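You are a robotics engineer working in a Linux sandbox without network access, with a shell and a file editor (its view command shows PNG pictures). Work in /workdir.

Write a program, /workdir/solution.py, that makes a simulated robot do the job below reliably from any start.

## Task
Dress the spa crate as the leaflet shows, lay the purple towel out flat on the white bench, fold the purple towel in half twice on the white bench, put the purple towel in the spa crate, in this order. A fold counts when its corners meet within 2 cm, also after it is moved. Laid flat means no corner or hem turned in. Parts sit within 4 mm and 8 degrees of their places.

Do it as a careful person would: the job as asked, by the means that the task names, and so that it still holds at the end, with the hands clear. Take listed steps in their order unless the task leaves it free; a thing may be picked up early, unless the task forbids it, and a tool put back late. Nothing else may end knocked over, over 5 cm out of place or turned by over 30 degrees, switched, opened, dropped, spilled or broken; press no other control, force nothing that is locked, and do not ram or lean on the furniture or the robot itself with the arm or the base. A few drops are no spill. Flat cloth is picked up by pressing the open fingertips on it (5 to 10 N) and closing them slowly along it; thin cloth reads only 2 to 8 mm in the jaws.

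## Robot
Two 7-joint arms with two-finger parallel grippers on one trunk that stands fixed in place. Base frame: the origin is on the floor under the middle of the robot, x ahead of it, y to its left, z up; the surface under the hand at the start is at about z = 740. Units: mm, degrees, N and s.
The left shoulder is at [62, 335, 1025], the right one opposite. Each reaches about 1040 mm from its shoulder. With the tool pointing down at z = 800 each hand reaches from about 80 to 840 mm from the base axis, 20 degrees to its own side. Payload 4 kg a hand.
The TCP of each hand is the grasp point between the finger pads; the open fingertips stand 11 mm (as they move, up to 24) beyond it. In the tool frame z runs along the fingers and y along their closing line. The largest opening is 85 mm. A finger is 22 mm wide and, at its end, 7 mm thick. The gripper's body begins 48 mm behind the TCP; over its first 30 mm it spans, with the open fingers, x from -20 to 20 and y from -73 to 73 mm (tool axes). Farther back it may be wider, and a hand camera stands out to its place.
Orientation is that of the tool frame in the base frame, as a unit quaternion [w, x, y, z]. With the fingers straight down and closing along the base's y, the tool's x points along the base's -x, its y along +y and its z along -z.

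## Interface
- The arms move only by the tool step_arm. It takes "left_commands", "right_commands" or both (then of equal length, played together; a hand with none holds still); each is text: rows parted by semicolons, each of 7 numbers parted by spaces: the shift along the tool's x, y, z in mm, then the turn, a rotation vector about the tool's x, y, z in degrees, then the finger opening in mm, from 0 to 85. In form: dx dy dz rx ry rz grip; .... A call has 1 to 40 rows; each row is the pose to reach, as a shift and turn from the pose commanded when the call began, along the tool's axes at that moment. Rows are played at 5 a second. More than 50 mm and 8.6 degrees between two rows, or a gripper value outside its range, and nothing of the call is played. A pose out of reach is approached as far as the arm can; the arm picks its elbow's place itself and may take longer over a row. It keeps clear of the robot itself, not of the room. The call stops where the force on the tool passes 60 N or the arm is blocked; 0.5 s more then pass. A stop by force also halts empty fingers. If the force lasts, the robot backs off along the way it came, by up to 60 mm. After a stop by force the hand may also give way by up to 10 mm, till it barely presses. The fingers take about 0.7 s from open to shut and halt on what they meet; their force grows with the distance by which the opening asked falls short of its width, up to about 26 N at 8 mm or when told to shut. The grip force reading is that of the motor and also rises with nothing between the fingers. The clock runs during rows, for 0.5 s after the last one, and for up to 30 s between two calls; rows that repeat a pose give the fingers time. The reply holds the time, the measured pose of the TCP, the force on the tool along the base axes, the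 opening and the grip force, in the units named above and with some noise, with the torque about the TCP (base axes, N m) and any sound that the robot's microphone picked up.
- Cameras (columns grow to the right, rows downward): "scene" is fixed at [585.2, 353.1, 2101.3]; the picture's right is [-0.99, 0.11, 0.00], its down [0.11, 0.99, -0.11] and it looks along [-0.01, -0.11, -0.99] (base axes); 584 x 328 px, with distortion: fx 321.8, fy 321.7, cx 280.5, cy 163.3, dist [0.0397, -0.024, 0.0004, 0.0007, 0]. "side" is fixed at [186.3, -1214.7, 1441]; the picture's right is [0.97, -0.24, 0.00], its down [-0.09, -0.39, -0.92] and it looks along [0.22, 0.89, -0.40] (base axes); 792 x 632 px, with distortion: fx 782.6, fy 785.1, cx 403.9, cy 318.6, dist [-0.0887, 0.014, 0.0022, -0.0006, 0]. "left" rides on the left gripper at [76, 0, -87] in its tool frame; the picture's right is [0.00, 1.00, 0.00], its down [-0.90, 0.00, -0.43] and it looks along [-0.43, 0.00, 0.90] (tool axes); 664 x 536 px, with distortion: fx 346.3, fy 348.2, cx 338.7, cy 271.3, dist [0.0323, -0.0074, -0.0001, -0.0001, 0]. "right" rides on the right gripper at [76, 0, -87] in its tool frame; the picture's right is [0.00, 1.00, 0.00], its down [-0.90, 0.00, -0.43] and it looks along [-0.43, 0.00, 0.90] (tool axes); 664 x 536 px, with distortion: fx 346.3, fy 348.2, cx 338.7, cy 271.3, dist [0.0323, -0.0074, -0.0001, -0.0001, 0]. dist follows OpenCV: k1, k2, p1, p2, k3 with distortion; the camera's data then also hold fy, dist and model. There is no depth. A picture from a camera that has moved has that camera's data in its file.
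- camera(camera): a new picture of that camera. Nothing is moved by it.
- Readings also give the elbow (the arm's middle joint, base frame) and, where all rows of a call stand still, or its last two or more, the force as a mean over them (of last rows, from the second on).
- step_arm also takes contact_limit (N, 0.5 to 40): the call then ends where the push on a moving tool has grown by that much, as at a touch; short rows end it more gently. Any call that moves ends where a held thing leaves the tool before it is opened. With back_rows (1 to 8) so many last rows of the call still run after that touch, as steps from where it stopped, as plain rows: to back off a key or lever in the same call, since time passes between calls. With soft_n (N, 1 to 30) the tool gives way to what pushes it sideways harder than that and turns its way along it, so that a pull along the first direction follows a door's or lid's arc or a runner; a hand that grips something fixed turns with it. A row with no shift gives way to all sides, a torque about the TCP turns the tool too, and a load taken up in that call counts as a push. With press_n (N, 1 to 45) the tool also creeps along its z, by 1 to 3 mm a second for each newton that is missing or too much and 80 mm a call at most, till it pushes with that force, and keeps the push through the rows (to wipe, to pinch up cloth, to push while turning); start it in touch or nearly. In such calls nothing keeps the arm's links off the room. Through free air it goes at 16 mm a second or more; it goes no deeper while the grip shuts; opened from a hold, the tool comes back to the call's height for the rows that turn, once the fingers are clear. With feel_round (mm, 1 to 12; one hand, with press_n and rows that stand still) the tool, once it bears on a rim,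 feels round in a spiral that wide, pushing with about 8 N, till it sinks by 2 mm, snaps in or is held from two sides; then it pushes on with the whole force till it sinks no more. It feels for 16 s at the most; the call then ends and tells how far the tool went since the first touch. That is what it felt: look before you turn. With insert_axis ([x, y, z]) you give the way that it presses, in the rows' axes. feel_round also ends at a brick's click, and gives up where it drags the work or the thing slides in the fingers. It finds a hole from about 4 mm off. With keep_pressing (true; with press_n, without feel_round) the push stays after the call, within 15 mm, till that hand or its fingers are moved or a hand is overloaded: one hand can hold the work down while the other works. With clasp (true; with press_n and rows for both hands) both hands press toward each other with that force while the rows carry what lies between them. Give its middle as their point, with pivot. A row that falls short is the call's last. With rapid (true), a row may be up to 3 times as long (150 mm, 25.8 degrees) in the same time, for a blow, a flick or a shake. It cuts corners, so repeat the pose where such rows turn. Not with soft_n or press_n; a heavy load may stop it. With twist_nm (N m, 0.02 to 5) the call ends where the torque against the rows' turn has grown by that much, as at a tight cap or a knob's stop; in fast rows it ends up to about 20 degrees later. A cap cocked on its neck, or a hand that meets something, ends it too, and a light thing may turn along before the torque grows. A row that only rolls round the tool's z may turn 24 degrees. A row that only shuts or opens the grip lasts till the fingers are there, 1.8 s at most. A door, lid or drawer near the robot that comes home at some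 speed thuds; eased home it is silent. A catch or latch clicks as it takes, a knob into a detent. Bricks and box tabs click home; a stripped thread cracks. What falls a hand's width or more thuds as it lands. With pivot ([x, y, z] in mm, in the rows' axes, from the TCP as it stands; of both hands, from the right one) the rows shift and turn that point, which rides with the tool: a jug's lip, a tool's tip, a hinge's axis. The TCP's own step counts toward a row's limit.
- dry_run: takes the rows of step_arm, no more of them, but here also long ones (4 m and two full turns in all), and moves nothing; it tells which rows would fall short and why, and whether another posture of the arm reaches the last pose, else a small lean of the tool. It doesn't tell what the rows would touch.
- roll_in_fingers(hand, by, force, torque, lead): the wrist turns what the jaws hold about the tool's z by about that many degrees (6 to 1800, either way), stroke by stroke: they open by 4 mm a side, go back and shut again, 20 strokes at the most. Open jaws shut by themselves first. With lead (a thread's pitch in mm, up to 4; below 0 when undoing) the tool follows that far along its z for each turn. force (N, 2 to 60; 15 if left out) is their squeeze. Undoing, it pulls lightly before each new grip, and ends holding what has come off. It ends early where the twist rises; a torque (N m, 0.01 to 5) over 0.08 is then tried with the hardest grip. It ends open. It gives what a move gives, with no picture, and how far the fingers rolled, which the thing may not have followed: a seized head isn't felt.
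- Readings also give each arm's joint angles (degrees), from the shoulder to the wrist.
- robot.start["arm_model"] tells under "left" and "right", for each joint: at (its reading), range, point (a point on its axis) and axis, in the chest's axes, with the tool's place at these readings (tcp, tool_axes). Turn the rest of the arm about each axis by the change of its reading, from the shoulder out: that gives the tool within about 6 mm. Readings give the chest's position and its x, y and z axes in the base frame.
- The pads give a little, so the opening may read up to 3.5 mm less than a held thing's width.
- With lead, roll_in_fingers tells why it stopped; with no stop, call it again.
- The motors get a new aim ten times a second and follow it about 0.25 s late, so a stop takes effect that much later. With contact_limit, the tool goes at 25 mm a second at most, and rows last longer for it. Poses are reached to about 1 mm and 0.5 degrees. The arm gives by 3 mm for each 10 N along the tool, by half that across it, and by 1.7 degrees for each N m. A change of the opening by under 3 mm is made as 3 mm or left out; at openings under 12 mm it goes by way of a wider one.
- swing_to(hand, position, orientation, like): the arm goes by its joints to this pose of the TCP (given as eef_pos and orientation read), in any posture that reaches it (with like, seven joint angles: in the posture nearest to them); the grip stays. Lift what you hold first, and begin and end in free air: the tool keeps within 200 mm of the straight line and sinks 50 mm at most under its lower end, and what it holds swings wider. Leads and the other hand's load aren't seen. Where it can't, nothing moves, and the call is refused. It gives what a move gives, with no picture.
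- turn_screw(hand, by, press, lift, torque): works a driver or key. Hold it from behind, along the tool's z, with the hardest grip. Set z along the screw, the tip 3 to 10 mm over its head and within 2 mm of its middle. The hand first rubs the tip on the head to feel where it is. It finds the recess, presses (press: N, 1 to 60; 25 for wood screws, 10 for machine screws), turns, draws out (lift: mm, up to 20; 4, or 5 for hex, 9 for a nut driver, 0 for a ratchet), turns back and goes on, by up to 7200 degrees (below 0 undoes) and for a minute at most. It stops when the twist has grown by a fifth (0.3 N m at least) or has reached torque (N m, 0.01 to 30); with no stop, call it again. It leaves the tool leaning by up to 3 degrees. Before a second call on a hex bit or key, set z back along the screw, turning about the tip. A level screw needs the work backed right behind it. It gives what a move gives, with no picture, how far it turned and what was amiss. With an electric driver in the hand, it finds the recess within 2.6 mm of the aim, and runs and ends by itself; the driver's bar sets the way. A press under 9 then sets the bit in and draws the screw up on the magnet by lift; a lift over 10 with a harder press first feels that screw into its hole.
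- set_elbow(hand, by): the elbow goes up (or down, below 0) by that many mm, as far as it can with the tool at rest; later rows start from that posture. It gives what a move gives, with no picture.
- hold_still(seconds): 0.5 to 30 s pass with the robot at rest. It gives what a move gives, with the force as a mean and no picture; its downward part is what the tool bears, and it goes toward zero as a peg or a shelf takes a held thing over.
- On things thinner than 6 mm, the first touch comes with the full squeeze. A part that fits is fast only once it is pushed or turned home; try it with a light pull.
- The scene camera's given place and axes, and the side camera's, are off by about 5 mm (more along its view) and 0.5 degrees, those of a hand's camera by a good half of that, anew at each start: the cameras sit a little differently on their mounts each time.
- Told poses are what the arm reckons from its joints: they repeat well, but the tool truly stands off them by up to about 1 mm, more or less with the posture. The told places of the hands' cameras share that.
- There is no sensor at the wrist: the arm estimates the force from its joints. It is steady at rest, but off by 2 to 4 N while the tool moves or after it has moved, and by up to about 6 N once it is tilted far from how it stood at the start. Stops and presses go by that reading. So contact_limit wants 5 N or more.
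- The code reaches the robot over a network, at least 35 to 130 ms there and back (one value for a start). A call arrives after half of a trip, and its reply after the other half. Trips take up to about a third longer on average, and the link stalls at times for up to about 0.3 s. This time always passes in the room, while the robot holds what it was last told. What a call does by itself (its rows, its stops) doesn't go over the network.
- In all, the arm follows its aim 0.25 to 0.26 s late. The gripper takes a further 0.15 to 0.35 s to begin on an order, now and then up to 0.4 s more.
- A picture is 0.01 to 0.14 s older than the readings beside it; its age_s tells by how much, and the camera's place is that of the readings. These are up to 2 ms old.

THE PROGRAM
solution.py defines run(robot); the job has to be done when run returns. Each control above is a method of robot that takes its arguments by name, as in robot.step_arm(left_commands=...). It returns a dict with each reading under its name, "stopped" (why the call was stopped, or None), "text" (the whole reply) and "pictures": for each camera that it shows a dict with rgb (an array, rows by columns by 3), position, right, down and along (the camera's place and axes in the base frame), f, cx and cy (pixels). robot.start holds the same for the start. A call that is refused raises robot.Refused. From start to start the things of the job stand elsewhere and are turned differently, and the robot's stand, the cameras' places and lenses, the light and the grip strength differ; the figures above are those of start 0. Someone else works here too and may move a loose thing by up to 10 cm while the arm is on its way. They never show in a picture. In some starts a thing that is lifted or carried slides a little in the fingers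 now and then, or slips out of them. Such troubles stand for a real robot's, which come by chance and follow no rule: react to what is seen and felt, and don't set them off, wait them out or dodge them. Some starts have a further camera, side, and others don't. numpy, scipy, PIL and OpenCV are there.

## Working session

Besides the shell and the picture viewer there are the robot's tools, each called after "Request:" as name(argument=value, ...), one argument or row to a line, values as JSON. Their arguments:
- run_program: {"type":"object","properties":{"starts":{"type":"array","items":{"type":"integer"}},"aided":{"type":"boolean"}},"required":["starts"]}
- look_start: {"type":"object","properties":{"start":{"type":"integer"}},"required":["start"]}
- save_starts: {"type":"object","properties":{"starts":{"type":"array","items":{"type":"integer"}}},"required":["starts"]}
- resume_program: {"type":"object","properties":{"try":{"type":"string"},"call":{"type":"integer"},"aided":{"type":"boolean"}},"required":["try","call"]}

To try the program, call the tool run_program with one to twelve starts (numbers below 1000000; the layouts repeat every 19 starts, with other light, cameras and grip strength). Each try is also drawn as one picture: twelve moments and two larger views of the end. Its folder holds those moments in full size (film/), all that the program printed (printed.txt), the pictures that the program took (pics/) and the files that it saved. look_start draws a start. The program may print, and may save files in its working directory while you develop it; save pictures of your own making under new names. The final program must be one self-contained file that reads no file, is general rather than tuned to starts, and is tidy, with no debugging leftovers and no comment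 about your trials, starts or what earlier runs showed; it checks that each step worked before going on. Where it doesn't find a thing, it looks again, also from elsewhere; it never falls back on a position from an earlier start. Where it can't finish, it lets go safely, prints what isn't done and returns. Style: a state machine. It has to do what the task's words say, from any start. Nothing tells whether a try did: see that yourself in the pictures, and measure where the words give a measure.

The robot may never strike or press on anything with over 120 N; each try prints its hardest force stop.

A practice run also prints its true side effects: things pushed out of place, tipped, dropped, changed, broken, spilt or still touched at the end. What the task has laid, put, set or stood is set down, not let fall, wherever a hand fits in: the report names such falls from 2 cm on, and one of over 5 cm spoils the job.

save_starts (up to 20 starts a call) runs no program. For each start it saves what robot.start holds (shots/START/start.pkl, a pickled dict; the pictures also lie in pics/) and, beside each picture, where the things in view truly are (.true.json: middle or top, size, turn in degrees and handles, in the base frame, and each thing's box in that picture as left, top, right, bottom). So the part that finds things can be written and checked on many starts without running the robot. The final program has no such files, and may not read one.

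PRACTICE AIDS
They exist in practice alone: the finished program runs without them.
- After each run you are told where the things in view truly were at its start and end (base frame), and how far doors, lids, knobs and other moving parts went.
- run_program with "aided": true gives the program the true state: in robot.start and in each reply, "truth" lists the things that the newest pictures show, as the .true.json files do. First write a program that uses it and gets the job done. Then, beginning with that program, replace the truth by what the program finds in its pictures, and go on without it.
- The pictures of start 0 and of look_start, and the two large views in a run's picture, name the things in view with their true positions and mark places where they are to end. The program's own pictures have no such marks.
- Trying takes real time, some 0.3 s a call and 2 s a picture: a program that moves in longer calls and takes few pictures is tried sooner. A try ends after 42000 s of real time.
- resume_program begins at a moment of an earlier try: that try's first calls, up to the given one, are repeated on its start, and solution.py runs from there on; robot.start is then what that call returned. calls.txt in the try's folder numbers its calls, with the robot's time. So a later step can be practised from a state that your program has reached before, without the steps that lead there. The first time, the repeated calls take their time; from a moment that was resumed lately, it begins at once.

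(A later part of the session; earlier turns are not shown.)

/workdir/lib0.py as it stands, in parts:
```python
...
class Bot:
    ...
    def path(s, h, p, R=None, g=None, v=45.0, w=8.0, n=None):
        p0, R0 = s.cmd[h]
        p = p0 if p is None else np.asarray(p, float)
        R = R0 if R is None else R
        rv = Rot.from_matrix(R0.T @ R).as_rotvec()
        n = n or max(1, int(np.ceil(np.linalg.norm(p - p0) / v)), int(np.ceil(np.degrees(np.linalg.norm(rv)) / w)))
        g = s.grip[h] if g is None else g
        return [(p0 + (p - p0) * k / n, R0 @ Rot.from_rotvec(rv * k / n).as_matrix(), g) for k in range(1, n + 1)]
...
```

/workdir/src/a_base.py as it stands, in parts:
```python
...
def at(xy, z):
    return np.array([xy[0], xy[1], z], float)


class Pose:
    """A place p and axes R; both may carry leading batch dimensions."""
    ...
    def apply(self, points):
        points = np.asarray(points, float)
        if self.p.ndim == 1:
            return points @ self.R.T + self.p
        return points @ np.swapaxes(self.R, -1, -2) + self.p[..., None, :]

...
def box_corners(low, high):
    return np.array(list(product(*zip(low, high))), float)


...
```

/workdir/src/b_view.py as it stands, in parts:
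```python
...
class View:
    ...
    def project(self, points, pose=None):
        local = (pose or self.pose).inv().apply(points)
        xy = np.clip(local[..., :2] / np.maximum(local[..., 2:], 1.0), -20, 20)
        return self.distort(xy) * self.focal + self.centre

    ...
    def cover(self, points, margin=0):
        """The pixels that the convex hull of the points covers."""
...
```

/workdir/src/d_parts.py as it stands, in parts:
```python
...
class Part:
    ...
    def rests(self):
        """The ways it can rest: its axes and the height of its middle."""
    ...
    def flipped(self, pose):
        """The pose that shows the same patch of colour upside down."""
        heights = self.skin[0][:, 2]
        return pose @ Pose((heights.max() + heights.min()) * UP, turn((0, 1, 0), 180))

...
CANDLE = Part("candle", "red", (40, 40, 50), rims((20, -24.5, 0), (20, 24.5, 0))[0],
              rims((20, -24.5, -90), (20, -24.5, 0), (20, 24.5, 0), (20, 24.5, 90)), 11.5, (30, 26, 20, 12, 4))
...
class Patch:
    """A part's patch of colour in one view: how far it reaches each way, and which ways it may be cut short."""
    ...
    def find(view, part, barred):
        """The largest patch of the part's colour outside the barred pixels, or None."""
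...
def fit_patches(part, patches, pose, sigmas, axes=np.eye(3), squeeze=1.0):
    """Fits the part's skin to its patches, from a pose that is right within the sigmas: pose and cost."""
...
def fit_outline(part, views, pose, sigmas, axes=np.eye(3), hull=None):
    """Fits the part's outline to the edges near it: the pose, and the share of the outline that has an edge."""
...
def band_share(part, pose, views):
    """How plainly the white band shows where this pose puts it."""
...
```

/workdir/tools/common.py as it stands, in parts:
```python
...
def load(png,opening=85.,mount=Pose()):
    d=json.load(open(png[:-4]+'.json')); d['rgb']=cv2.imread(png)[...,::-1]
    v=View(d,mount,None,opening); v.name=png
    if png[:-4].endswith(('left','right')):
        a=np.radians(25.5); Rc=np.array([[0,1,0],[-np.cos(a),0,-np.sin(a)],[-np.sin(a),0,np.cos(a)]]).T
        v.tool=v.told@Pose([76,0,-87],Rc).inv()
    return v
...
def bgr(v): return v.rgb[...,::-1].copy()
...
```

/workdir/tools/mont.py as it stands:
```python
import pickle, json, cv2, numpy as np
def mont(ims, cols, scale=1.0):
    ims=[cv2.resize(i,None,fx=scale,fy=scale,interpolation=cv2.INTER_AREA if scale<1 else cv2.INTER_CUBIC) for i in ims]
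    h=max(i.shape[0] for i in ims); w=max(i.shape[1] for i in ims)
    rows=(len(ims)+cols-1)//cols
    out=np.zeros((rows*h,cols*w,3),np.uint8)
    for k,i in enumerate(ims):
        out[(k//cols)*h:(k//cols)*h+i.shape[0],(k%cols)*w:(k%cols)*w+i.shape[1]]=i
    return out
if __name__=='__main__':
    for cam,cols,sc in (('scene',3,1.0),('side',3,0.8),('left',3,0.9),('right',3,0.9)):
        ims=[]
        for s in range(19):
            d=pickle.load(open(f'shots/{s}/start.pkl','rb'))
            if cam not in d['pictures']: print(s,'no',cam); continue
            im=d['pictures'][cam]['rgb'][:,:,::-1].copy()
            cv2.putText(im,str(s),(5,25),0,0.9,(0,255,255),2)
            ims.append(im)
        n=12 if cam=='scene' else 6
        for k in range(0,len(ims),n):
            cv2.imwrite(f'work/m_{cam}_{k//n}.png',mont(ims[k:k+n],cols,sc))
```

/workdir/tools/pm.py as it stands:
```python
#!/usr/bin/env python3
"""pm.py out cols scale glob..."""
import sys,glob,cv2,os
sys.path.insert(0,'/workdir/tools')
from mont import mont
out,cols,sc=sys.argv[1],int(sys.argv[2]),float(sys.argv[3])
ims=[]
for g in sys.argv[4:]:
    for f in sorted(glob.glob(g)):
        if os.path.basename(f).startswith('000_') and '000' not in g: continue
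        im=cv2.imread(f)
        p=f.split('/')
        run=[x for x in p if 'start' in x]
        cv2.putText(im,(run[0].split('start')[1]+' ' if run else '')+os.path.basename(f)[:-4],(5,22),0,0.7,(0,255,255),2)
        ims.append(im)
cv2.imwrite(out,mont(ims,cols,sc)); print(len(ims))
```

```bash
cd /workdir && for s in 2 5; do echo == $s; grep -v "^    follow\|set_elbow" runs/010_start$s/log.txt | cut -c1-170 | grep -v "jar" | tail -42; done
```

```text
== 2
bring_to_seat #186 t=373 real=1086 bottle 
seat #188 t=374 real=1090 bottle 
    crate [190] err [2.1 0. ] share 0.23
    crate [190] err [2.1 0.2] share 0.23
bring_to_seat #192 t=378 real=1106 bottle 
seat #194 t=379 real=1111 bottle 
    crate [196] err [1.6 0. ] share 0.23
    crate [196] err [1.7 0.3] share 0.25
bring_to_seat #198 t=384 real=1127 bottle 
seat #200 t=384 real=1132 bottle 
    crate [202] err [1.9 0.3] share 0.25
    crate [202] err [2.  0.6] share 0.25
bring_to_seat #204 t=388 real=1146 bottle 
seat #206 t=389 real=1150 bottle 
    crate [208] err [2.  0.1] share 0.27
    crate [208] err [2.  0.4] share 0.27
bring_to_seat #210 t=393 real=1166 bottle 
seat #212 t=394 real=1170 bottle 
    crate [214] err [2.5 0. ] share 0.25
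    crate [214] err [2.6 0.5] share 0.25
bring_to_seat #216 t=398 real=1185 bottle 
seat #218 t=399 real=1190 bottle 
    crate [220] err [2.5 0.6] share 0.23
    crate [220] err [2.5 0.5] share 0.25
bring_to_seat #222 t=403 real=1205 bottle 
seat #224 t=404 real=1210 bottle 
    crate [226] err [ 1.7 -0. ] share 0.25
    crate [226] err [1.7 0.1] share 0.25
Traceback (most recent call last):
  File "solution.py", line 1429, in drive
    state = state()
  File "solution.py", line 1323, in seat
    self.count("finding the crate again", 8)
    ~~~~~~~~~~^^^^^^^^^^^^^^^^^^^^^^^^^^^^^^
  File "solution.py", line 1058, in count
    raise GiveUp("%s failed %d times" % (what, limit))
<run_path>.GiveUp: finding the crate again failed 8 times

RESULT bottle [ -0.3  -4.3 129. ] tilt 1 
RESULT candle [387.9 365.6  -5. ] tilt 0 
RESULT soap [436.6 131.2   3. ] tilt 0 yaw 65
RESULT bow [256.5  95.6 -42. ] tilt 71 yaw -174
== 5
seat #110 t=200 real=618 bottle 
    crate [112] err [5.5 8.1] share 0.50
    crate [112] err [5.5 8.2] share 0.48
bring_to_seat #114 t=204 real=632 bottle 
    crate [116] err [0.3 3.6] share 0.85
seat #116 t=205 real=636 bottle 
    crate [118] err [4.8 7.1] share 0.52
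    crate [118] err [4.9 7.2] share 0.50
bring_to_seat #120 t=209 real=649 bottle 
    crate [122] err [-0.2  4.5] share 0.88
seat #122 t=210 real=653 bottle 
    crate [124] err [5.5 8.4] share 0.50
    crate [124] err [5.5 8.4] share 0.50
bring_to_seat #126 t=214 real=668 bottle 
    crate [128] err [-0.2  3.6] share 0.83
seat #128 t=215 real=673 bottle 
    crate [130] err [5.7 8.2] share 0.45
    crate [130] err [5.7 8.2] share 0.45
bring_to_seat #132 t=219 real=687 bottle 
    crate [134] err [-0.1  4.5] share 0.82
seat #134 t=220 real=691 bottle 
    crate [136] err [5.2 7.6] share 0.48
    crate [136] err [5.2 7.7] share 0.48
bring_to_seat #138 t=224 real=707 bottle 
    crate [140] err [-0.2  4. ] share 0.83
seat #140 t=225 real=712 bottle 
    crate [142] err [5.6 8.2] share 0.48
    crate [142] err [5.7 8.4] share 0.48
Traceback (most recent call last):
  File "solution.py", line 1429, in drive
    state = state()
  File "solution.py", line 1323, in seat
    self.count("finding the crate again", 8)
    ~~~~~~~~~~^^^^^^^^^^^^^^^^^^^^^^^^^^^^^^
  File "solution.py", line 1058, in count
    raise GiveUp("%s failed %d times" % (what, limit))
<run_path>.GiveUp: finding the crate again failed 8 times

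RESULT bottle [  1.2  -2.6 131. ] tilt 4 
RESULT candle [ 97.2 439.6   3. ] tilt 0 
RESULT soap [-55.  372.9 -26. ] tilt 90 yaw -71
RESULT bow [ 71.8 370.9 -46. ] tilt 80 yaw 142
```

```bash
cd /workdir && cut -c1-170 runs/010_start4/log.txt | head -70
```

```text
survey #0 t=0 real=0  
    #2 set_elbow  ['out of reach'] [] ('l', [463.3, 284.8, 1101.1], [0.1, 2.5, 0.2], 85.1)
    #4 swing_to left
    #5 swing_to right
    crate [10, 13, 16] err [1.9 2.1] share 0.94 mount [-4.1 -0.3 -2.7]
    crate [20, 23, 26] err [-1.1  0. ] share 0.98 mount [ 0.4 -2.2  4.2]
    pose [23, 29, 31] bottle err [-1.  -2.3  3.3] dz 1 dx 0 cost 9 BAD
    pose [23, 29, 31] candle err [ -7.4 -11.5   3.9] dz 78 dx 0 cost 19 BAD
    pose [23, 31, 29] soap err [-3.3 -3.4  2.4] dz 1 dx 174 cost 10 BAD
    pose [31, 23, 29] bow err [-2.6 -2.2  1.4] dz 1 dx 9 cost 21 
inspect #31 t=71 real=220 jar 
    pose [35, 33] jar err [-0.5 -0.5  1.7] dz 0 dx 0 cost 2 
    pose [35, 33] bottle err [-0.5 -3.4  4. ] dz 1 dx 0 cost 17 BAD
    pose [33, 35] candle err [-13.    6.    2.9] dz 75 dx 0 cost 19 BAD
take #35 t=87 real=269 jar right merit 208 seat True lean 22 open 74 hold [ 0.  0. 24.] 
    follow #37 jar from err [-0.5 -0.5  1.7] dz 0 dx 0 -> err [-0.8  0.5  0.5] dz 1 dx 0
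bring_to_seat #41 t=102 real=309 jar 
    #42 step_arm stopped in row 7 (right hand): the held thing left the tool; the commanded  ['left the tool', 'heard'] ['heard: thud'] ('r', [452.4, -98.3, 936.5], [-2.3
recover #42 t=104 real=315 jar 
search #45 t=108 real=322 jar 
    pose [49, 47] jar err [ 0.1 -0.3  1. ] dz 175 dx 0 cost 4 BAD
inspect #49 t=117 real=343 jar 
    pose [53, 51] jar err [0.5 0.3 0.2] dz 178 dx 0 cost 2 BAD
    pose [53, 51] candle err [ 2.8 -0.5 -2.5] dz 12 dx 0 cost 7 BAD
    pose [51, 53] soap err [-1.  -2.8  6.9] dz 1 dx 179 cost 4 BAD
inspect #53 t=127 real=367 bottle 
    pose [55, 57] jar err [1.1 1.2 0.9] dz 178 dx 0 cost 2 BAD
    pose [55, 57] bottle err [ 0.  -0.7  1.9] dz 1 dx 0 cost 5 
    pose [55, 57] candle err [ 2.  -0.9 -1.7] dz 9 dx 0 cost 8 BAD
take #57 t=140 real=410 bottle right merit 215 seat False lean 15 open 68 hold [ 0.  0. 14.] [ 405. -195.  795.]
    follow #59 bottle from err [ 0.  -0.7  1.9] dz 1 dx 0 -> err [-1.2  0.6  2.3] dz 1 dx 0
set_down #63 t=159 real=474 bottle 
    #66 step_arm stopped in row 8 (right hand): the force on the tool changed by as much as  [] [] ('r', [405.7, -195.3, 811.8], [-2.0, 0.4, 1.1], 38.3)
inspect #69 t=171 real=511 jar 
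    pose [71, 73] jar err [ 0.8 -5.9  9.6] dz 179 dx 0 cost 10 BAD
inspect #73 t=176 real=528 jar 
    pose [77, 75] jar err [0.6 1.2 0.6] dz 179 dx 0 cost 12 BAD
inspect #77 t=183 real=549 jar 
    pose [79, 81] jar err [0.4 1.4 0.3] dz 178 dx 0 cost 11 BAD
inspect #81 t=192 real=573 jar 
    pose [85, 83] jar err [0.2 1.6 0.4] dz 178 dx 0 cost 11 BAD
inspect #85 t=200 real=594 jar 
    pose [87, 89] jar err [0.4 1.2 0.6] dz 178 dx 0 cost 11 BAD
inspect #89 t=208 real=615 jar 
    pose [93, 91] jar err [0.4 1.5 0.1] dz 179 dx 0 cost 13 BAD
inspect #93 t=216 real=636 jar 
    pose [95, 97] jar err [0.4 1.6 0.1] dz 179 dx 0 cost 12 BAD
inspect #97 t=224 real=657 jar 
    pose [101, 99] jar err [ 0.6 -0.4 -1.3] dz 178 dx 0 cost 12 BAD
inspect #101 t=231 real=679 jar 
    pose [103, 105] jar err [0.5 1.4 0.3] dz 179 dx 0 cost 10 BAD
Traceback (most recent call last):
  File "solution.py", line 1429, in drive
    state = state()
  File "solution.py", line 1203, in plan
    self.count("placing the " + part.name, 10)
    ~~~~~~~~~~^^^^^^^^^^^^^^^^^^^^^^^^^^^^^^^^
  File "solution.py", line 1058, in count
    raise GiveUp("%s failed %d times" % (what, limit))
<run_path>.GiveUp: placing the jar failed 10 times

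RESULT jar [257.6 -45.5 -16. ] tilt 90 
RESULT bottle [ 359.5 -197.2   -5. ] tilt 0 
RESULT candle [336.9 373.9 -10. ] tilt 90 
RESULT soap [410.4 322.3  -5. ] tilt 0 yaw -18
RESULT bow [289.  379.6 -46. ] tilt 80 yaw -121
```

```bash
cd /workdir && cut -c1-150 runs/010_start3/log.txt | grep -v "set_elbow\|^    pose.*BAD" | awk 'NR>3' | grep -n "" | awk -F: '$1<40 || $1>135' | cut -d: -f2- | head -150
```

```text
inspect #31 t=57 real=183 jar 
    pose [33, 35] jar err [-0.7 -0.1 -0.5] dz 4 dx 0 cost 3 
take #35 t=75 real=235 jar right merit 187 seat True lean 41 open 74 hold [ 0.6 12.  23.3] 
    follow #37 jar from err [-0.7 -0.1 -0.5] dz 4 dx 0 -> err [-0.2  0.5 -1.6] dz 2 dx 0
bring_to_seat #41 t=86 real=275 jar 
    follow #43 jar from err [ 0.2  1.2 -0. ] dz 2 dx 0 -> err [0.4 0.5 0.1] dz 3 dx 0
seat #43 t=92 real=299 jar 
    follow #45 jar from err [0.5 0.7 0. ] dz 1 dx 0 -> err [ 0.   0.4 -0.4] dz 1 dx 0
    #47 step_arm stopped in row 12 (right hand): the force on the tool changed by as much as [] [] ('r', [619.4, -29.7, 805.9], [-1.2, 0.8, 0.7], 45.6
check_part #50 t=103 real=329 jar 
    follow #52 jar from err [-0.7  0.8 -3. ] dz 0 dx 0 -> err [ 0.1  0.5 -3.2] dz 2 dx 0
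inspect #52 t=104 real=333 bottle 
    pose [54, 57] bottle err [-0.7  0.8 -0.1] dz 1 dx 0 cost 3 
take #57 t=115 real=360 bottle right merit 210 seat True lean 22 open 68 hold [ 0.  0. 14.] 
    follow #60 bottle from err [-0.7  0.8 -0.1] dz 1 dx 0 -> err [-0.9 -0.8  0. ] dz 4 dx 0
bring_to_seat #64 t=132 real=407 bottle 
    follow #66 bottle from err [-1.5  0.9 -0. ] dz 4 dx 0 -> none
seat #66 t=135 real=423 bottle 
    follow #68 bottle from err [-1.2  1.1 -0.5] dz 4 dx 0 -> err [-0.3  0.9 -0.6] dz 7 dx 0
    crate [68] err [-1.9  0.8] share 0.94
check_part #73 t=146 real=471 bottle 
    follow #75 bottle from err [ 0.1  1.2 -3. ] dz 0 dx 0 -> err [-0.   0.3  0.7] dz 1 dx 0
    crate [78] err [-2.2  0.9] share 0.98
    follow #78 bottle from err [-0.6  1.2 -3. ] dz 0 dx 0 -> err [-1.3  1.4 -0.6] dz 5 dx 0
inspect #78 t=152 real=487 candle 
take #82 t=159 real=506 candle right merit 161 seat True lean 46 open 68 hold [ 1.2 11.6 23.1] 
    follow #84 candle from err [ 1.7 -0.   0.5] dz 104 dx 0 -> err [ 0.2  3.3 -2.1] dz 102 dx 0
bring_to_seat #88 t=173 real=542 candle 
    follow #90 candle from err [ 1.4  1.1 -1.2] dz 102 dx 0 -> err [-0.3 -0.3 -0.3] dz 104 dx 0
seat #90 t=177 real=559 candle 
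    follow #92 candle from err [-0.8 -0.  -0.7] dz 108 dx 0 -> err [-2.3 -3.   2.2] dz 110 dx 0
    crate [92] err [-0.1  1.5] share 0.67
    #94 step_arm stopped in row 10 (right hand): the force on the tool changed by as much as [] [] ('r', [742.3, -29.4, 800.4], [1.5, 1.4, 1.6], 40.8)
    follow #97 candle from err [-1.9 -3.5  2.5] dz 115 dx 0 -> err [-0.3 -1.3  0.6] dz 115 dx 0
    #99 step_arm stopped in row 8 (right hand): the force on the tool changed by as much as  [] [] ('r', [739.1, -33.1, 804.9], [0.8, 2.4, 1.5], 40.8)
    follow #102 candle from err [-1.4 -1.3  0.2] dz 112 dx 0 -> none
    crate [102] err [0.3 1.1] share 0.72
    #104 step_arm stopped in row 8 (right hand): the force on the tool changed by as much as  [] [] ('r', [737.8, -34.1, 805.9], [0.9, 2.7, 0.7], 40.3
    follow #107 candle from err [-0.4 -2.2  0.4] dz 111 dx 0 -> none
inspect #333 t=602 real=1823 bow 
    pose [338, 336] bow err [-1.1  1.3 -0.9] dz 2 dx 2 cost 14 
take #338 t=613 real=1849 bow left merit 173 seat True lean 47 open 85 hold [0.2 8.5 2.8] 
    follow #342 bow from err [-1.1  1.3 -0.9] dz 2 dx 2 -> err [-1.7 -0.1 -0.5] dz 2 dx 3
bring_to_seat #347 t=634 real=1905 bow 
    follow #349 bow from err [0.5 0.2 1.4] dz 2 dx 0 -> err [1.6 0.3 0.7] dz 3 dx 1
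    crate [349] err [-3.5 -2.9] share 0.27
    follow #352 bow from err [1.  0.3 0.6] dz 3 dx 0 -> err [ 1.3  0.2 -0.4] dz 4 dx 1
    crate [352] err [-7.8 -2.5] share 0.23
    follow #355 bow from err [ 2.2  0.6 -0.5] dz 4 dx 1 -> err [ 2.8  0.7 -0.6] dz 6 dx 2
    crate [355] err [-2.4 -2.7] share 0.27
put_back #356 t=643 real=1948 bow 
    #360 step_arm stopped in row 8 (left hand): the force on the tool changed by as much as w [] [] ('l', [426.6, -277.7, 768.3], [-2.8, -0.4, 1.9], 5
inspect #363 t=660 real=1996 bow 
    pose [368, 366] bow err [-0.9  1.6 -1.3] dz 3 dx 5 cost 10 
take #368 t=670 real=2021 bow left merit 167 seat True lean 47 open 85 hold [0.7 8.7 2. ] 
    follow #371 bow from err [-0.9  1.6 -1.3] dz 3 dx 5 -> err [-1.6  2.1 -1.4] dz 3 dx 5
bring_to_seat #376 t=689 real=2061 bow 
    follow #378 bow from err [1.2 0.9 3.8] dz 4 dx 2 -> err [1.  1.7 1.1] dz 3 dx 2
    crate [378] err [ 2.1 -2. ] share 0.55
    follow #381 bow from err [0.6 1.4 1.6] dz 4 dx 2 -> err [1.3 1.4 1.5] dz 4 dx 2
    crate [381] err [ 2.1 -1.8] share 0.52
    follow #384 bow from err [1.8 1.2 1.7] dz 4 dx 2 -> err [1.6 1.2 1.4] dz 4 dx 2
    crate [384] err [ 1.9 -1.8] share 0.57
put_back #385 t=698 real=2094 bow 
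inspect #392 t=712 real=2135 bow 
    pose [397, 395] bow err [-1.2  1.1 -0.8] dz 5 dx 3 cost 11 
take #397 t=723 real=2161 bow left merit 168 seat True lean 47 open 85 hold [0.5 8.7 2.1] 
    follow #400 bow from err [-1.2  1.1 -0.8] dz 5 dx 3 -> err [-2.   1.4 -1.1] dz 4 dx 3
bring_to_seat #405 t=742 real=2211 bow 
    follow #407 bow from err [0.3 0.3 4. ] dz 5 dx 4 -> err [0.6 0.2 1.1] dz 3 dx 4
    crate [407] err [ 2.1 -3.1] share 0.52
    follow #410 bow from err [1.5 0.2 1.9] dz 3 dx 4 -> err [2.3 0.  1.1] dz 2 dx 4
    crate [410] err [ 1.2 -1.9] share 0.52
    follow #413 bow from err [1.3 0.9 0.9] dz 2 dx 4 -> err [1.9 1.1 1.4] dz 2 dx 5
    crate [413] err [ 2.7 -1.8] share 0.55
put_back #414 t=754 real=2267 bow 
inspect #421 t=769 real=2311 bow 
    pose [427, 425] bow err [-1.9  1.5 -1.8] dz 4 dx 2 cost 14 
take #427 t=781 real=2341 bow left merit 160 seat True lean 46 open 85 hold [-0.2  8.7  2.2] 
    follow #431 bow from err [-1.9  1.5 -1.8] dz 4 dx 2 -> err [-2.1  2.1 -1.9] dz 4 dx 2
bring_to_seat #436 t=801 real=2396 bow 
    follow #438 bow from err [3.  1.  2.3] dz 4 dx 1 -> err [2.2 0.9 1. ] dz 2 dx 1
    crate [438] err [ 1.4 -2.6] share 0.47
    follow #441 bow from err [ 1.9 -0.4  1.3] dz 2 dx 0 -> err [2.3 0.  0.8] dz 2 dx 0
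    crate [441] err [ 1.5 -2.1] share 0.52
    follow #444 bow from err [1.9 0.1 1.1] dz 2 dx 0 -> err [2.  0.3 1.2] dz 2 dx 0
    crate [444] err [ 1.5 -2.1] share 0.48
put_back #445 t=812 real=2441 bow 
inspect #452 t=828 real=2487 bow 
    pose [457, 455] bow err [-0.7  1.2 -2.1] dz 4 dx 1 cost 15 
Traceback (most recent call last):
  File "solution.py", line 1429, in drive
    state = state()
  File "solution.py", line 1203, in plan
    self.count("placing the " + part.name, 10)
    ~~~~~~~~~~^^^^^^^^^^^^^^^^^^^^^^^^^^^^^^^^
  File "solution.py", line 1058, in count
    raise GiveUp("%s failed %d times" % (what, limit))
<run_path>.GiveUp: placing the bow failed 10 times

RESULT jar [ 0.5 -1.7  3. ] tilt 0 
RESULT bottle [-0.6  0.3  3. ] tilt 0 
RESULT candle [ 0.6 -0.7  3. ] tilt 0 
RESULT soap [ 0.6 -1.7  3. ] tilt 0 yaw 0
RESULT bow [-473.   355.5  -46. ] tilt 80 yaw 67
```

```bash
cd /workdir && python3 tools/pm.py work/a.png 3 0.75 runs/010_start0/pics/0{36,42,44,51,53,56}_*.png; ls runs/010_start0/pics | head -30
```

```text
1
000_left.json
000_left.png
000_right.json
000_right.png
000_scene.json
000_scene.png
000_side.json
000_side.png
006_scene.json
006_scene.png
007_left.json
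007_left.png
008_right.json
008_right.png
011_left.json
011_left.png
012_scene.json
012_scene.png
014_left.json
014_left.png
015_scene.json
015_scene.png
018_left.json
018_left.png
019_scene.json
019_scene.png
023_right.json
023_right.png
024_scene.json
024_scene.png
```

```bash
cd /workdir && head -24 runs/010_start0/calls.txt | cut -c1-160; python3 -c "
import json;L=json.load(open('runs/010_start0/looks.json'));print([(l['n'],l['camera']) for l in L[:25]])"; ls runs/010_start0/pics/*.png | sed -n '5,29p' | xargs -n1 basename | tr '\n' ' '
```

```text
1 1.2 s step_arm
2 7.4 s step_arm
3 9.6 s swing_to
4 12.0 s swing_to
5 12.1 s camera
6 12.3 s camera
7 12.4 s camera
8 17.1 s step_arm
9 17.3 s camera
10 17.4 s camera
11 21.9 s step_arm
12 22.0 s camera
13 22.1 s camera
14 29.9 s step_arm
15 30.0 s camera
16 30.1 s camera
17 35.8 s step_arm
18 39.3 s step_arm
19 39.4 s camera
20 39.6 s camera
21 43.3 s step_arm
22 43.4 s camera
23 43.6 s camera
24 50.7 s step_arm
[(5, 'scene'), (6, 'left'), (7, 'right'), (9, 'left'), (10, 'scene'), (12, 'left'), (13, 'scene'), (15, 'left'), (16, 'scene'), (19, 'right'), (20, 'scene'), (22, 'right'), (23, 'scene'), (25, 'right'), (26, 'scene'), (28, 'right'), (30, 'right'), (32, 'right'), (34, 'right'), (36, 'right'), (42, 'right'), (44, 'right'), (51, 'right'), (53, 'right'), (56, 'right')]
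006_scene.png 007_left.png 008_right.png 011_left.png 012_scene.png 014_left.png 015_scene.png 018_left.png 019_scene.png 023_right.png 024_scene.png 026_right.png 027_scene.png 030_right.png 031_scene.png 034_right.png 037_right.png 040_right.png 043_right.png 046_right.png 054_right.png 056_right.png 065_right.png 067_right.png 071_right.png 
```

```bash
cd /workdir && cat >> tools/common.py <<'EOF'

def looks(run):
    d=glob.glob(f'/workdir/runs/{run}')[0]; L=json.load(open(d+'/looks.json'))
    F=[f for f in sorted(glob.glob(d+'/pics/*.png'),key=lambda f:int(os.path.basename(f).split('_')[0])) if not os.path.basename(f).startswith('000')]
    return {l['n']:(l,f) for l,f in zip(L,F)}
_LK={}
def look(run,n):
    if run not in _LK: _LK[run]=looks(run)
    l,f=_LK[run][n]; v=load(f,l['opening'],Pose(*l['mount'])); v.truth=l['truth']; v.n=n; v.camera=l['camera']; return v
def label(im,text):
    cv2.putText(im,text,(5,22),0,0.7,(0,255,255),2); return im
EOF
cat > tools/lk.py <<'EOF'
#!/usr/bin/env python3
"""lk.py cols scale run:n,n,n ..."""
exec(open('/workdir/tools/common.py').read())
ims=[]
for a in sys.argv[3:]:
    run,ns=a.split(':')
    for n in ns.split(','):
        v=look(run,int(n)); ims.append(label(bgr(v),run.split('start')[1]+' #'+n))
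cv2.imwrite('/workdir/work/a.png',mont(ims,int(sys.argv[1]),float(sys.argv[2])))
EOF
python3 tools/lk.py 3 0.8 010_start0:44,51,53,56 010_start2:188,190 010_start5:110,112 010_start3:349
```

```text
(no output)
```

View /workdir/work/a.png

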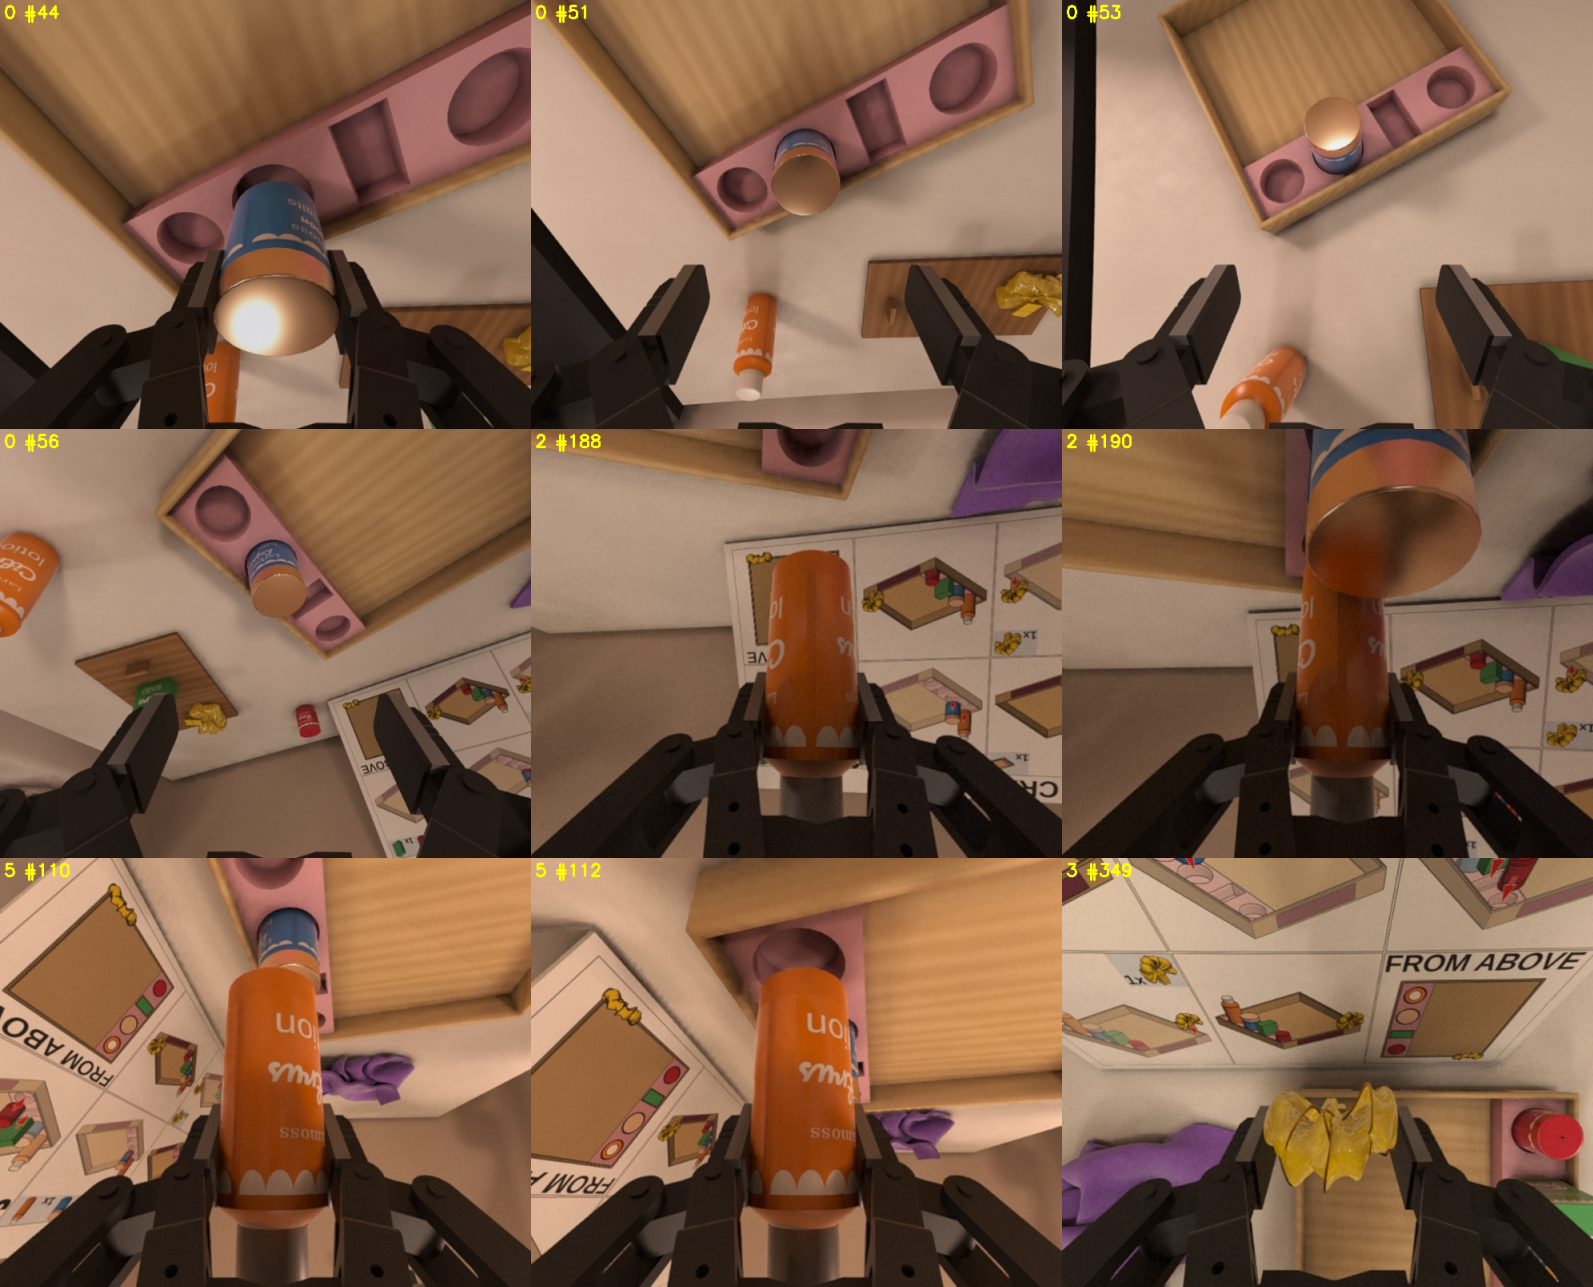

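```bash
cd /workdir && cut -c1-150 runs/010_start3/log.txt | grep -v "set_elbow" | sed -n '/inspect #78/,/inspect #333/p' | grep -v "^    pose.*BAD.*soap" | cut -c1-125 | grep -v "crate\|follow" | head -100; python3 tools/lk.py 3 0.8 010_start3:80,82,84 010_start4:47,49,53,71,73,77
```

```text
inspect #78 t=152 real=487 candle 
    pose [80, 82] candle err [ 1.7 -0.   0.5] dz 104 dx 0 cost 15 BAD
take #82 t=159 real=506 candle right merit 161 seat True lean 46 open 68 hold [ 1.2 11.6 23.1] 
bring_to_seat #88 t=173 real=542 candle 
seat #90 t=177 real=559 candle 
    #94 step_arm stopped in row 10 (right hand): the force on the tool changed by as much as [] [] ('r', [742.3, -29.4, 800.4
    #99 step_arm stopped in row 8 (right hand): the force on the tool changed by as much as  [] [] ('r', [739.1, -33.1, 804.9
    #104 step_arm stopped in row 8 (right hand): the force on the tool changed by as much as  [] [] ('r', [737.8, -34.1, 805.
    #109 step_arm stopped in row 8 (right hand): the force on the tool changed by as much as  [] [] ('r', [738.9, -32.0, 803.
    #114 step_arm stopped in row 8 (right hand): the force on the tool changed by as much as  [] [] ('r', [735.7, -36.0, 807.
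    #119 step_arm stopped in row 10 (right hand): the force on the tool changed by as much as [] [] ('r', [732.1, -34.7, 807.
put_back #120 t=212 real=672 candle 
inspect #128 t=230 real=725 candle 
    pose [132, 130] candle err [-1.1  1.3  0.5] dz 1 dx 0 cost 6 
take #132 t=239 real=750 candle right merit 186 seat True lean 22 open 68 hold [ 0.  0. 30.] 
bring_to_seat #138 t=250 real=779 candle 
seat #140 t=254 real=794 candle 
check_part #147 t=265 real=825 candle 
inspect #149 t=266 real=828 soap 
    pose [153, 151] soap err [-0.2  1.3 -0.3] dz 1 dx 178 cost 5 
take #153 t=273 real=843 soap right merit 186 seat True lean 16 open 78 hold [ 0.  0. 24.] 
bring_to_seat #159 t=286 real=869 soap 
seat #161 t=289 real=880 soap 
check_part #168 t=300 real=911 soap 
inspect #170 t=302 real=915 bow 
    pose [172, 174] bow err [ 0.  -0.6 -0.6] dz 2 dx 1 cost 9 
take #174 t=308 real=934 bow right merit 162 seat False lean 29 open 85 hold [-0.2  8.8  1.8] [ 440. -265.  753.]
set_down #181 t=321 real=973 bow 
    #184 step_arm stopped in row 8 (right hand): the force on the tool changed by as much as  [] [] ('r', [440.8, -264.1, 771
inspect #187 t=332 real=1009 bow 
    pose [191, 189] bow err [-1.3  1.8 -0.7] dz 3 dx 4 cost 14 
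take #191 t=337 real=1025 bow left merit 174 seat True lean 42 open 85 hold [0.2 8.6 2.7] 
bring_to_seat #199 t=356 real=1080 bow 
put_back #209 t=366 real=1127 bow 
inspect #216 t=383 real=1177 bow 
    pose [221, 219] bow err [-2.3  2.4 -1.7] dz 2 dx 4 cost 10 
take #221 t=393 real=1204 bow left merit 172 seat True lean 47 open 85 hold [0.5 8.5 2.8] 
bring_to_seat #229 t=412 real=1253 bow 
put_back #238 t=421 real=1286 bow 
    #242 step_arm stopped in row 8 (left hand): the force on the tool changed by as much as w [] [] ('l', [435.4, -270.1, 768
inspect #245 t=437 real=1330 bow 
    pose [250, 248] bow err [-1.3  2.  -0.6] dz 2 dx 3 cost 12 
take #250 t=448 real=1354 bow left merit 178 seat True lean 47 open 85 hold [0.3 8.5 2.9] 
bring_to_seat #258 t=467 real=1398 bow 
put_back #267 t=476 real=1435 bow 
inspect #274 t=492 real=1483 bow 
    pose [280, 277] bow err [-1.3  2.3 -1.1] dz 3 dx 3 cost 12 
take #280 t=506 real=1519 bow left merit 175 seat True lean 47 open 85 hold [0.3 8.5 2.8] 
bring_to_seat #288 t=524 real=1568 bow 
put_back #297 t=533 real=1606 bow 
inspect #304 t=548 real=1655 bow 
    pose [309, 307] bow err [-2.2  1.6 -2.1] dz 2 dx 2 cost 14 
take #309 t=558 real=1683 bow left merit 172 seat True lean 42 open 85 hold [0.2 8.5 2.8] 
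bring_to_seat #317 t=578 real=1740 bow 
put_back #326 t=587 real=1776 bow 
inspect #333 t=602 real=1823 bow 
```

View /workdir/work/a.png

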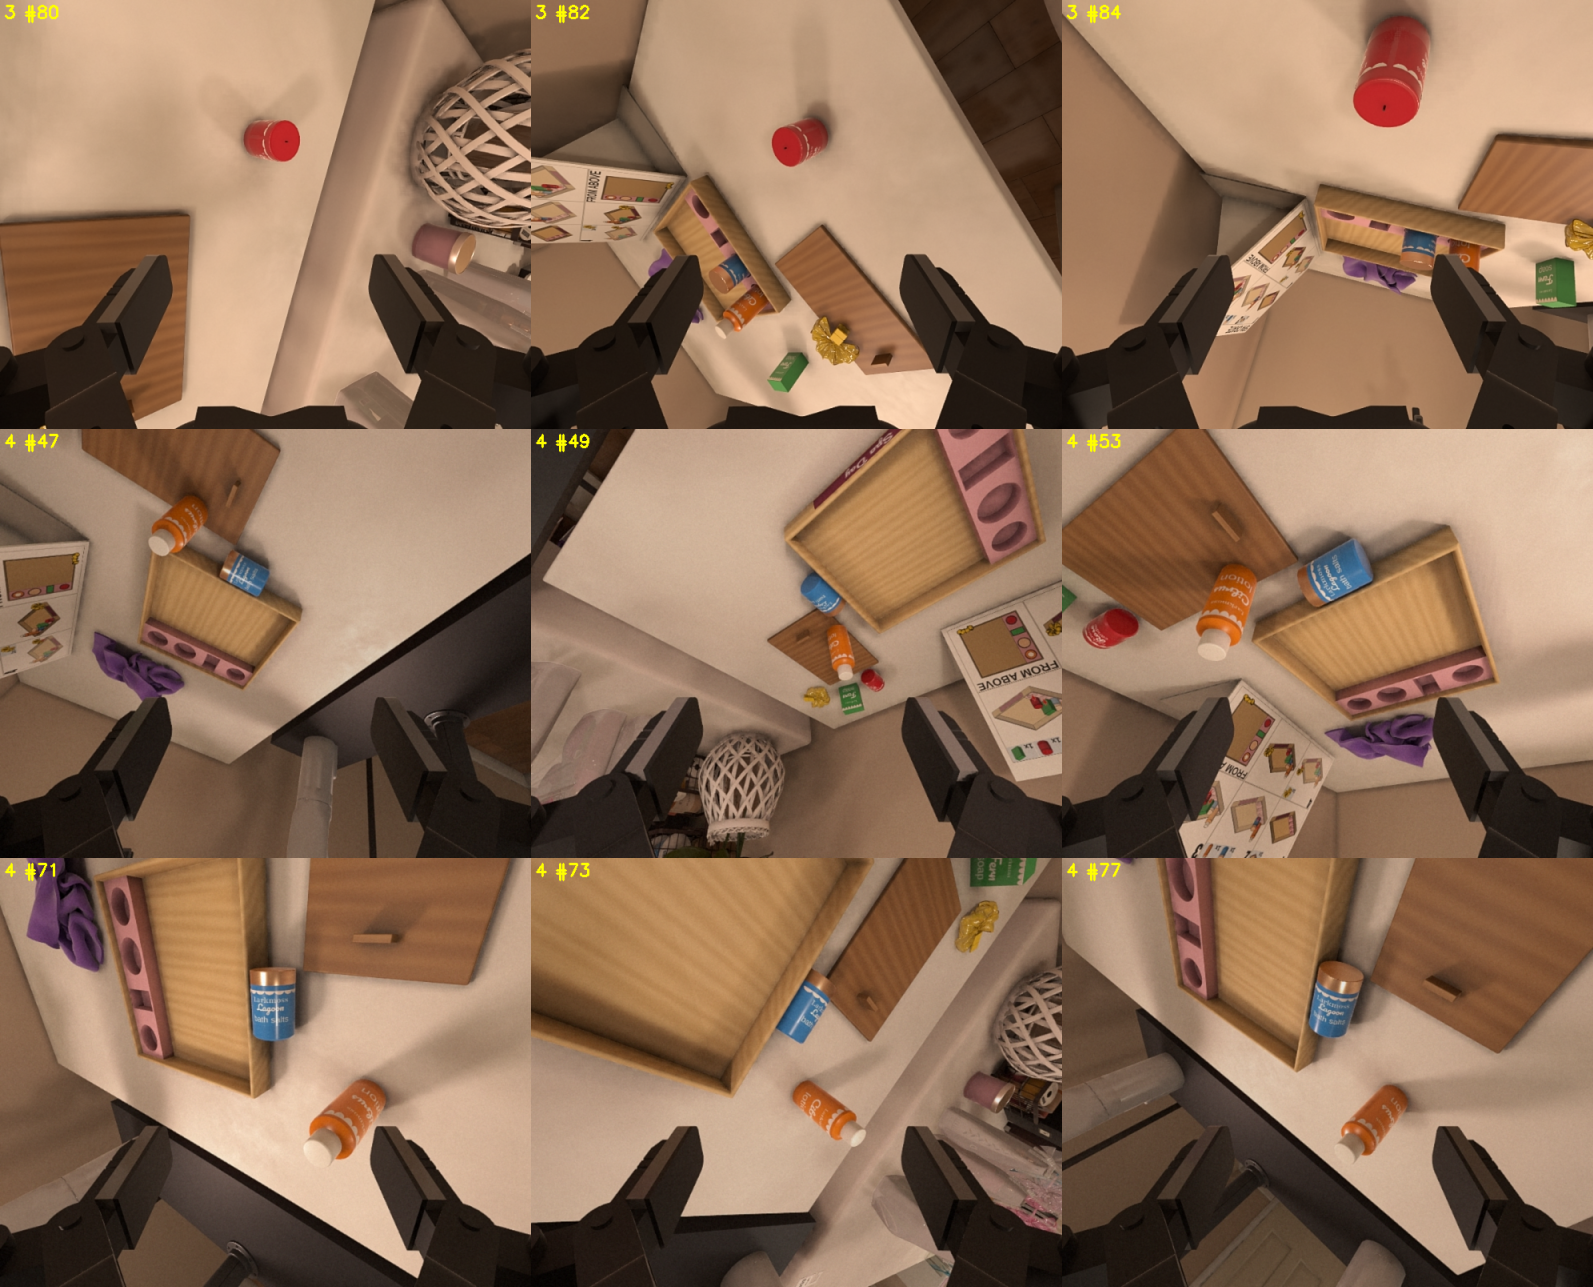

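```bash
cd /workdir && cat > work/t6.py <<'EOF'
exec(open('/workdir/tools/common.py').read())
run='010_start3'
vs=[look(run,n) for n in (80,82)]
part=CANDLE
ps=[Patch.find(v,part,v.hidden|~v.cover(box_corners((650,-340,740),(770,-220,800)))) for v in vs]
place=ps[0].place
for axes,h in part.rests():
    p,c=fit_patches(part,ps,Pose(at(place,744+h),axes),(200,200,4,3,3,30))
    o,sh=fit_outline(part,vs,p,(5,5,3,3,3,5))
    print(p.p,p.R[:,2],'cost %.1f'%c,'outline %.2f'%sh,'band %.2f %.2f'%(band_share(part,p,vs),band_share(part,part.flipped(p),vs)))
p,c=fit_patches(part,ps,Pose(at(place,744+25),np.eye(3)),(200,200,4,3,3,30))
ims=[]
for v,pa in zip(vs,ps):
    im=bgr(v); im[pa.mask]=(im[pa.mask]*0.6+np.array([0,100,0])).astype(np.uint8)
    c=v.project(p.p).astype(int); S=6
    big=cv2.resize(im[c[1]-60:c[1]+60,c[0]-60:c[0]+60],None,fx=S,fy=S,interpolation=cv2.INTER_NEAREST)
    for q in v.project(p.apply(part.skin[0])): cv2.circle(big,tuple(((q-c+60.5)*S).astype(int)),2,(255,255,0),-1)
    ims.append(big)
cv2.imwrite('/workdir/work/a.png',mont(ims,2,1))
EOF
python3 work/t6.py
```

```text
[ 713.14 -280.63  764.02] [-0.05 -0.12  0.99] cost 17.1 outline 0.91 band 1.24 1.14
[ 715.05 -281.32  764.41] [ 0.01 -1.    0.03] cost 33.9 outline 0.43 band 0.32 0.47
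[ 715.03 -282.44  763.8 ] [ 0.01 -1.   -0.04] cost 15.3 outline 0.45 band 0.53 0.30
[ 711.9  -282.42  764.93] [ 0.46 -0.89 -0.03] cost 35.6 outline 0.48 band 0.32 0.63
[ 710.13 -282.84  769.01] [ 1.    0.03 -0.02] cost 79.4 outline 0.15 band 0.71 0.69
[ 710.63 -282.25  765.38] [0.59 0.8  0.01] cost 44.4 outline 0.41 band 0.31 0.90
[ 715.02 -281.07  764.56] [ 0.07  1.   -0.05] cost 30.5 outline 0.47 band 0.49 0.27
```

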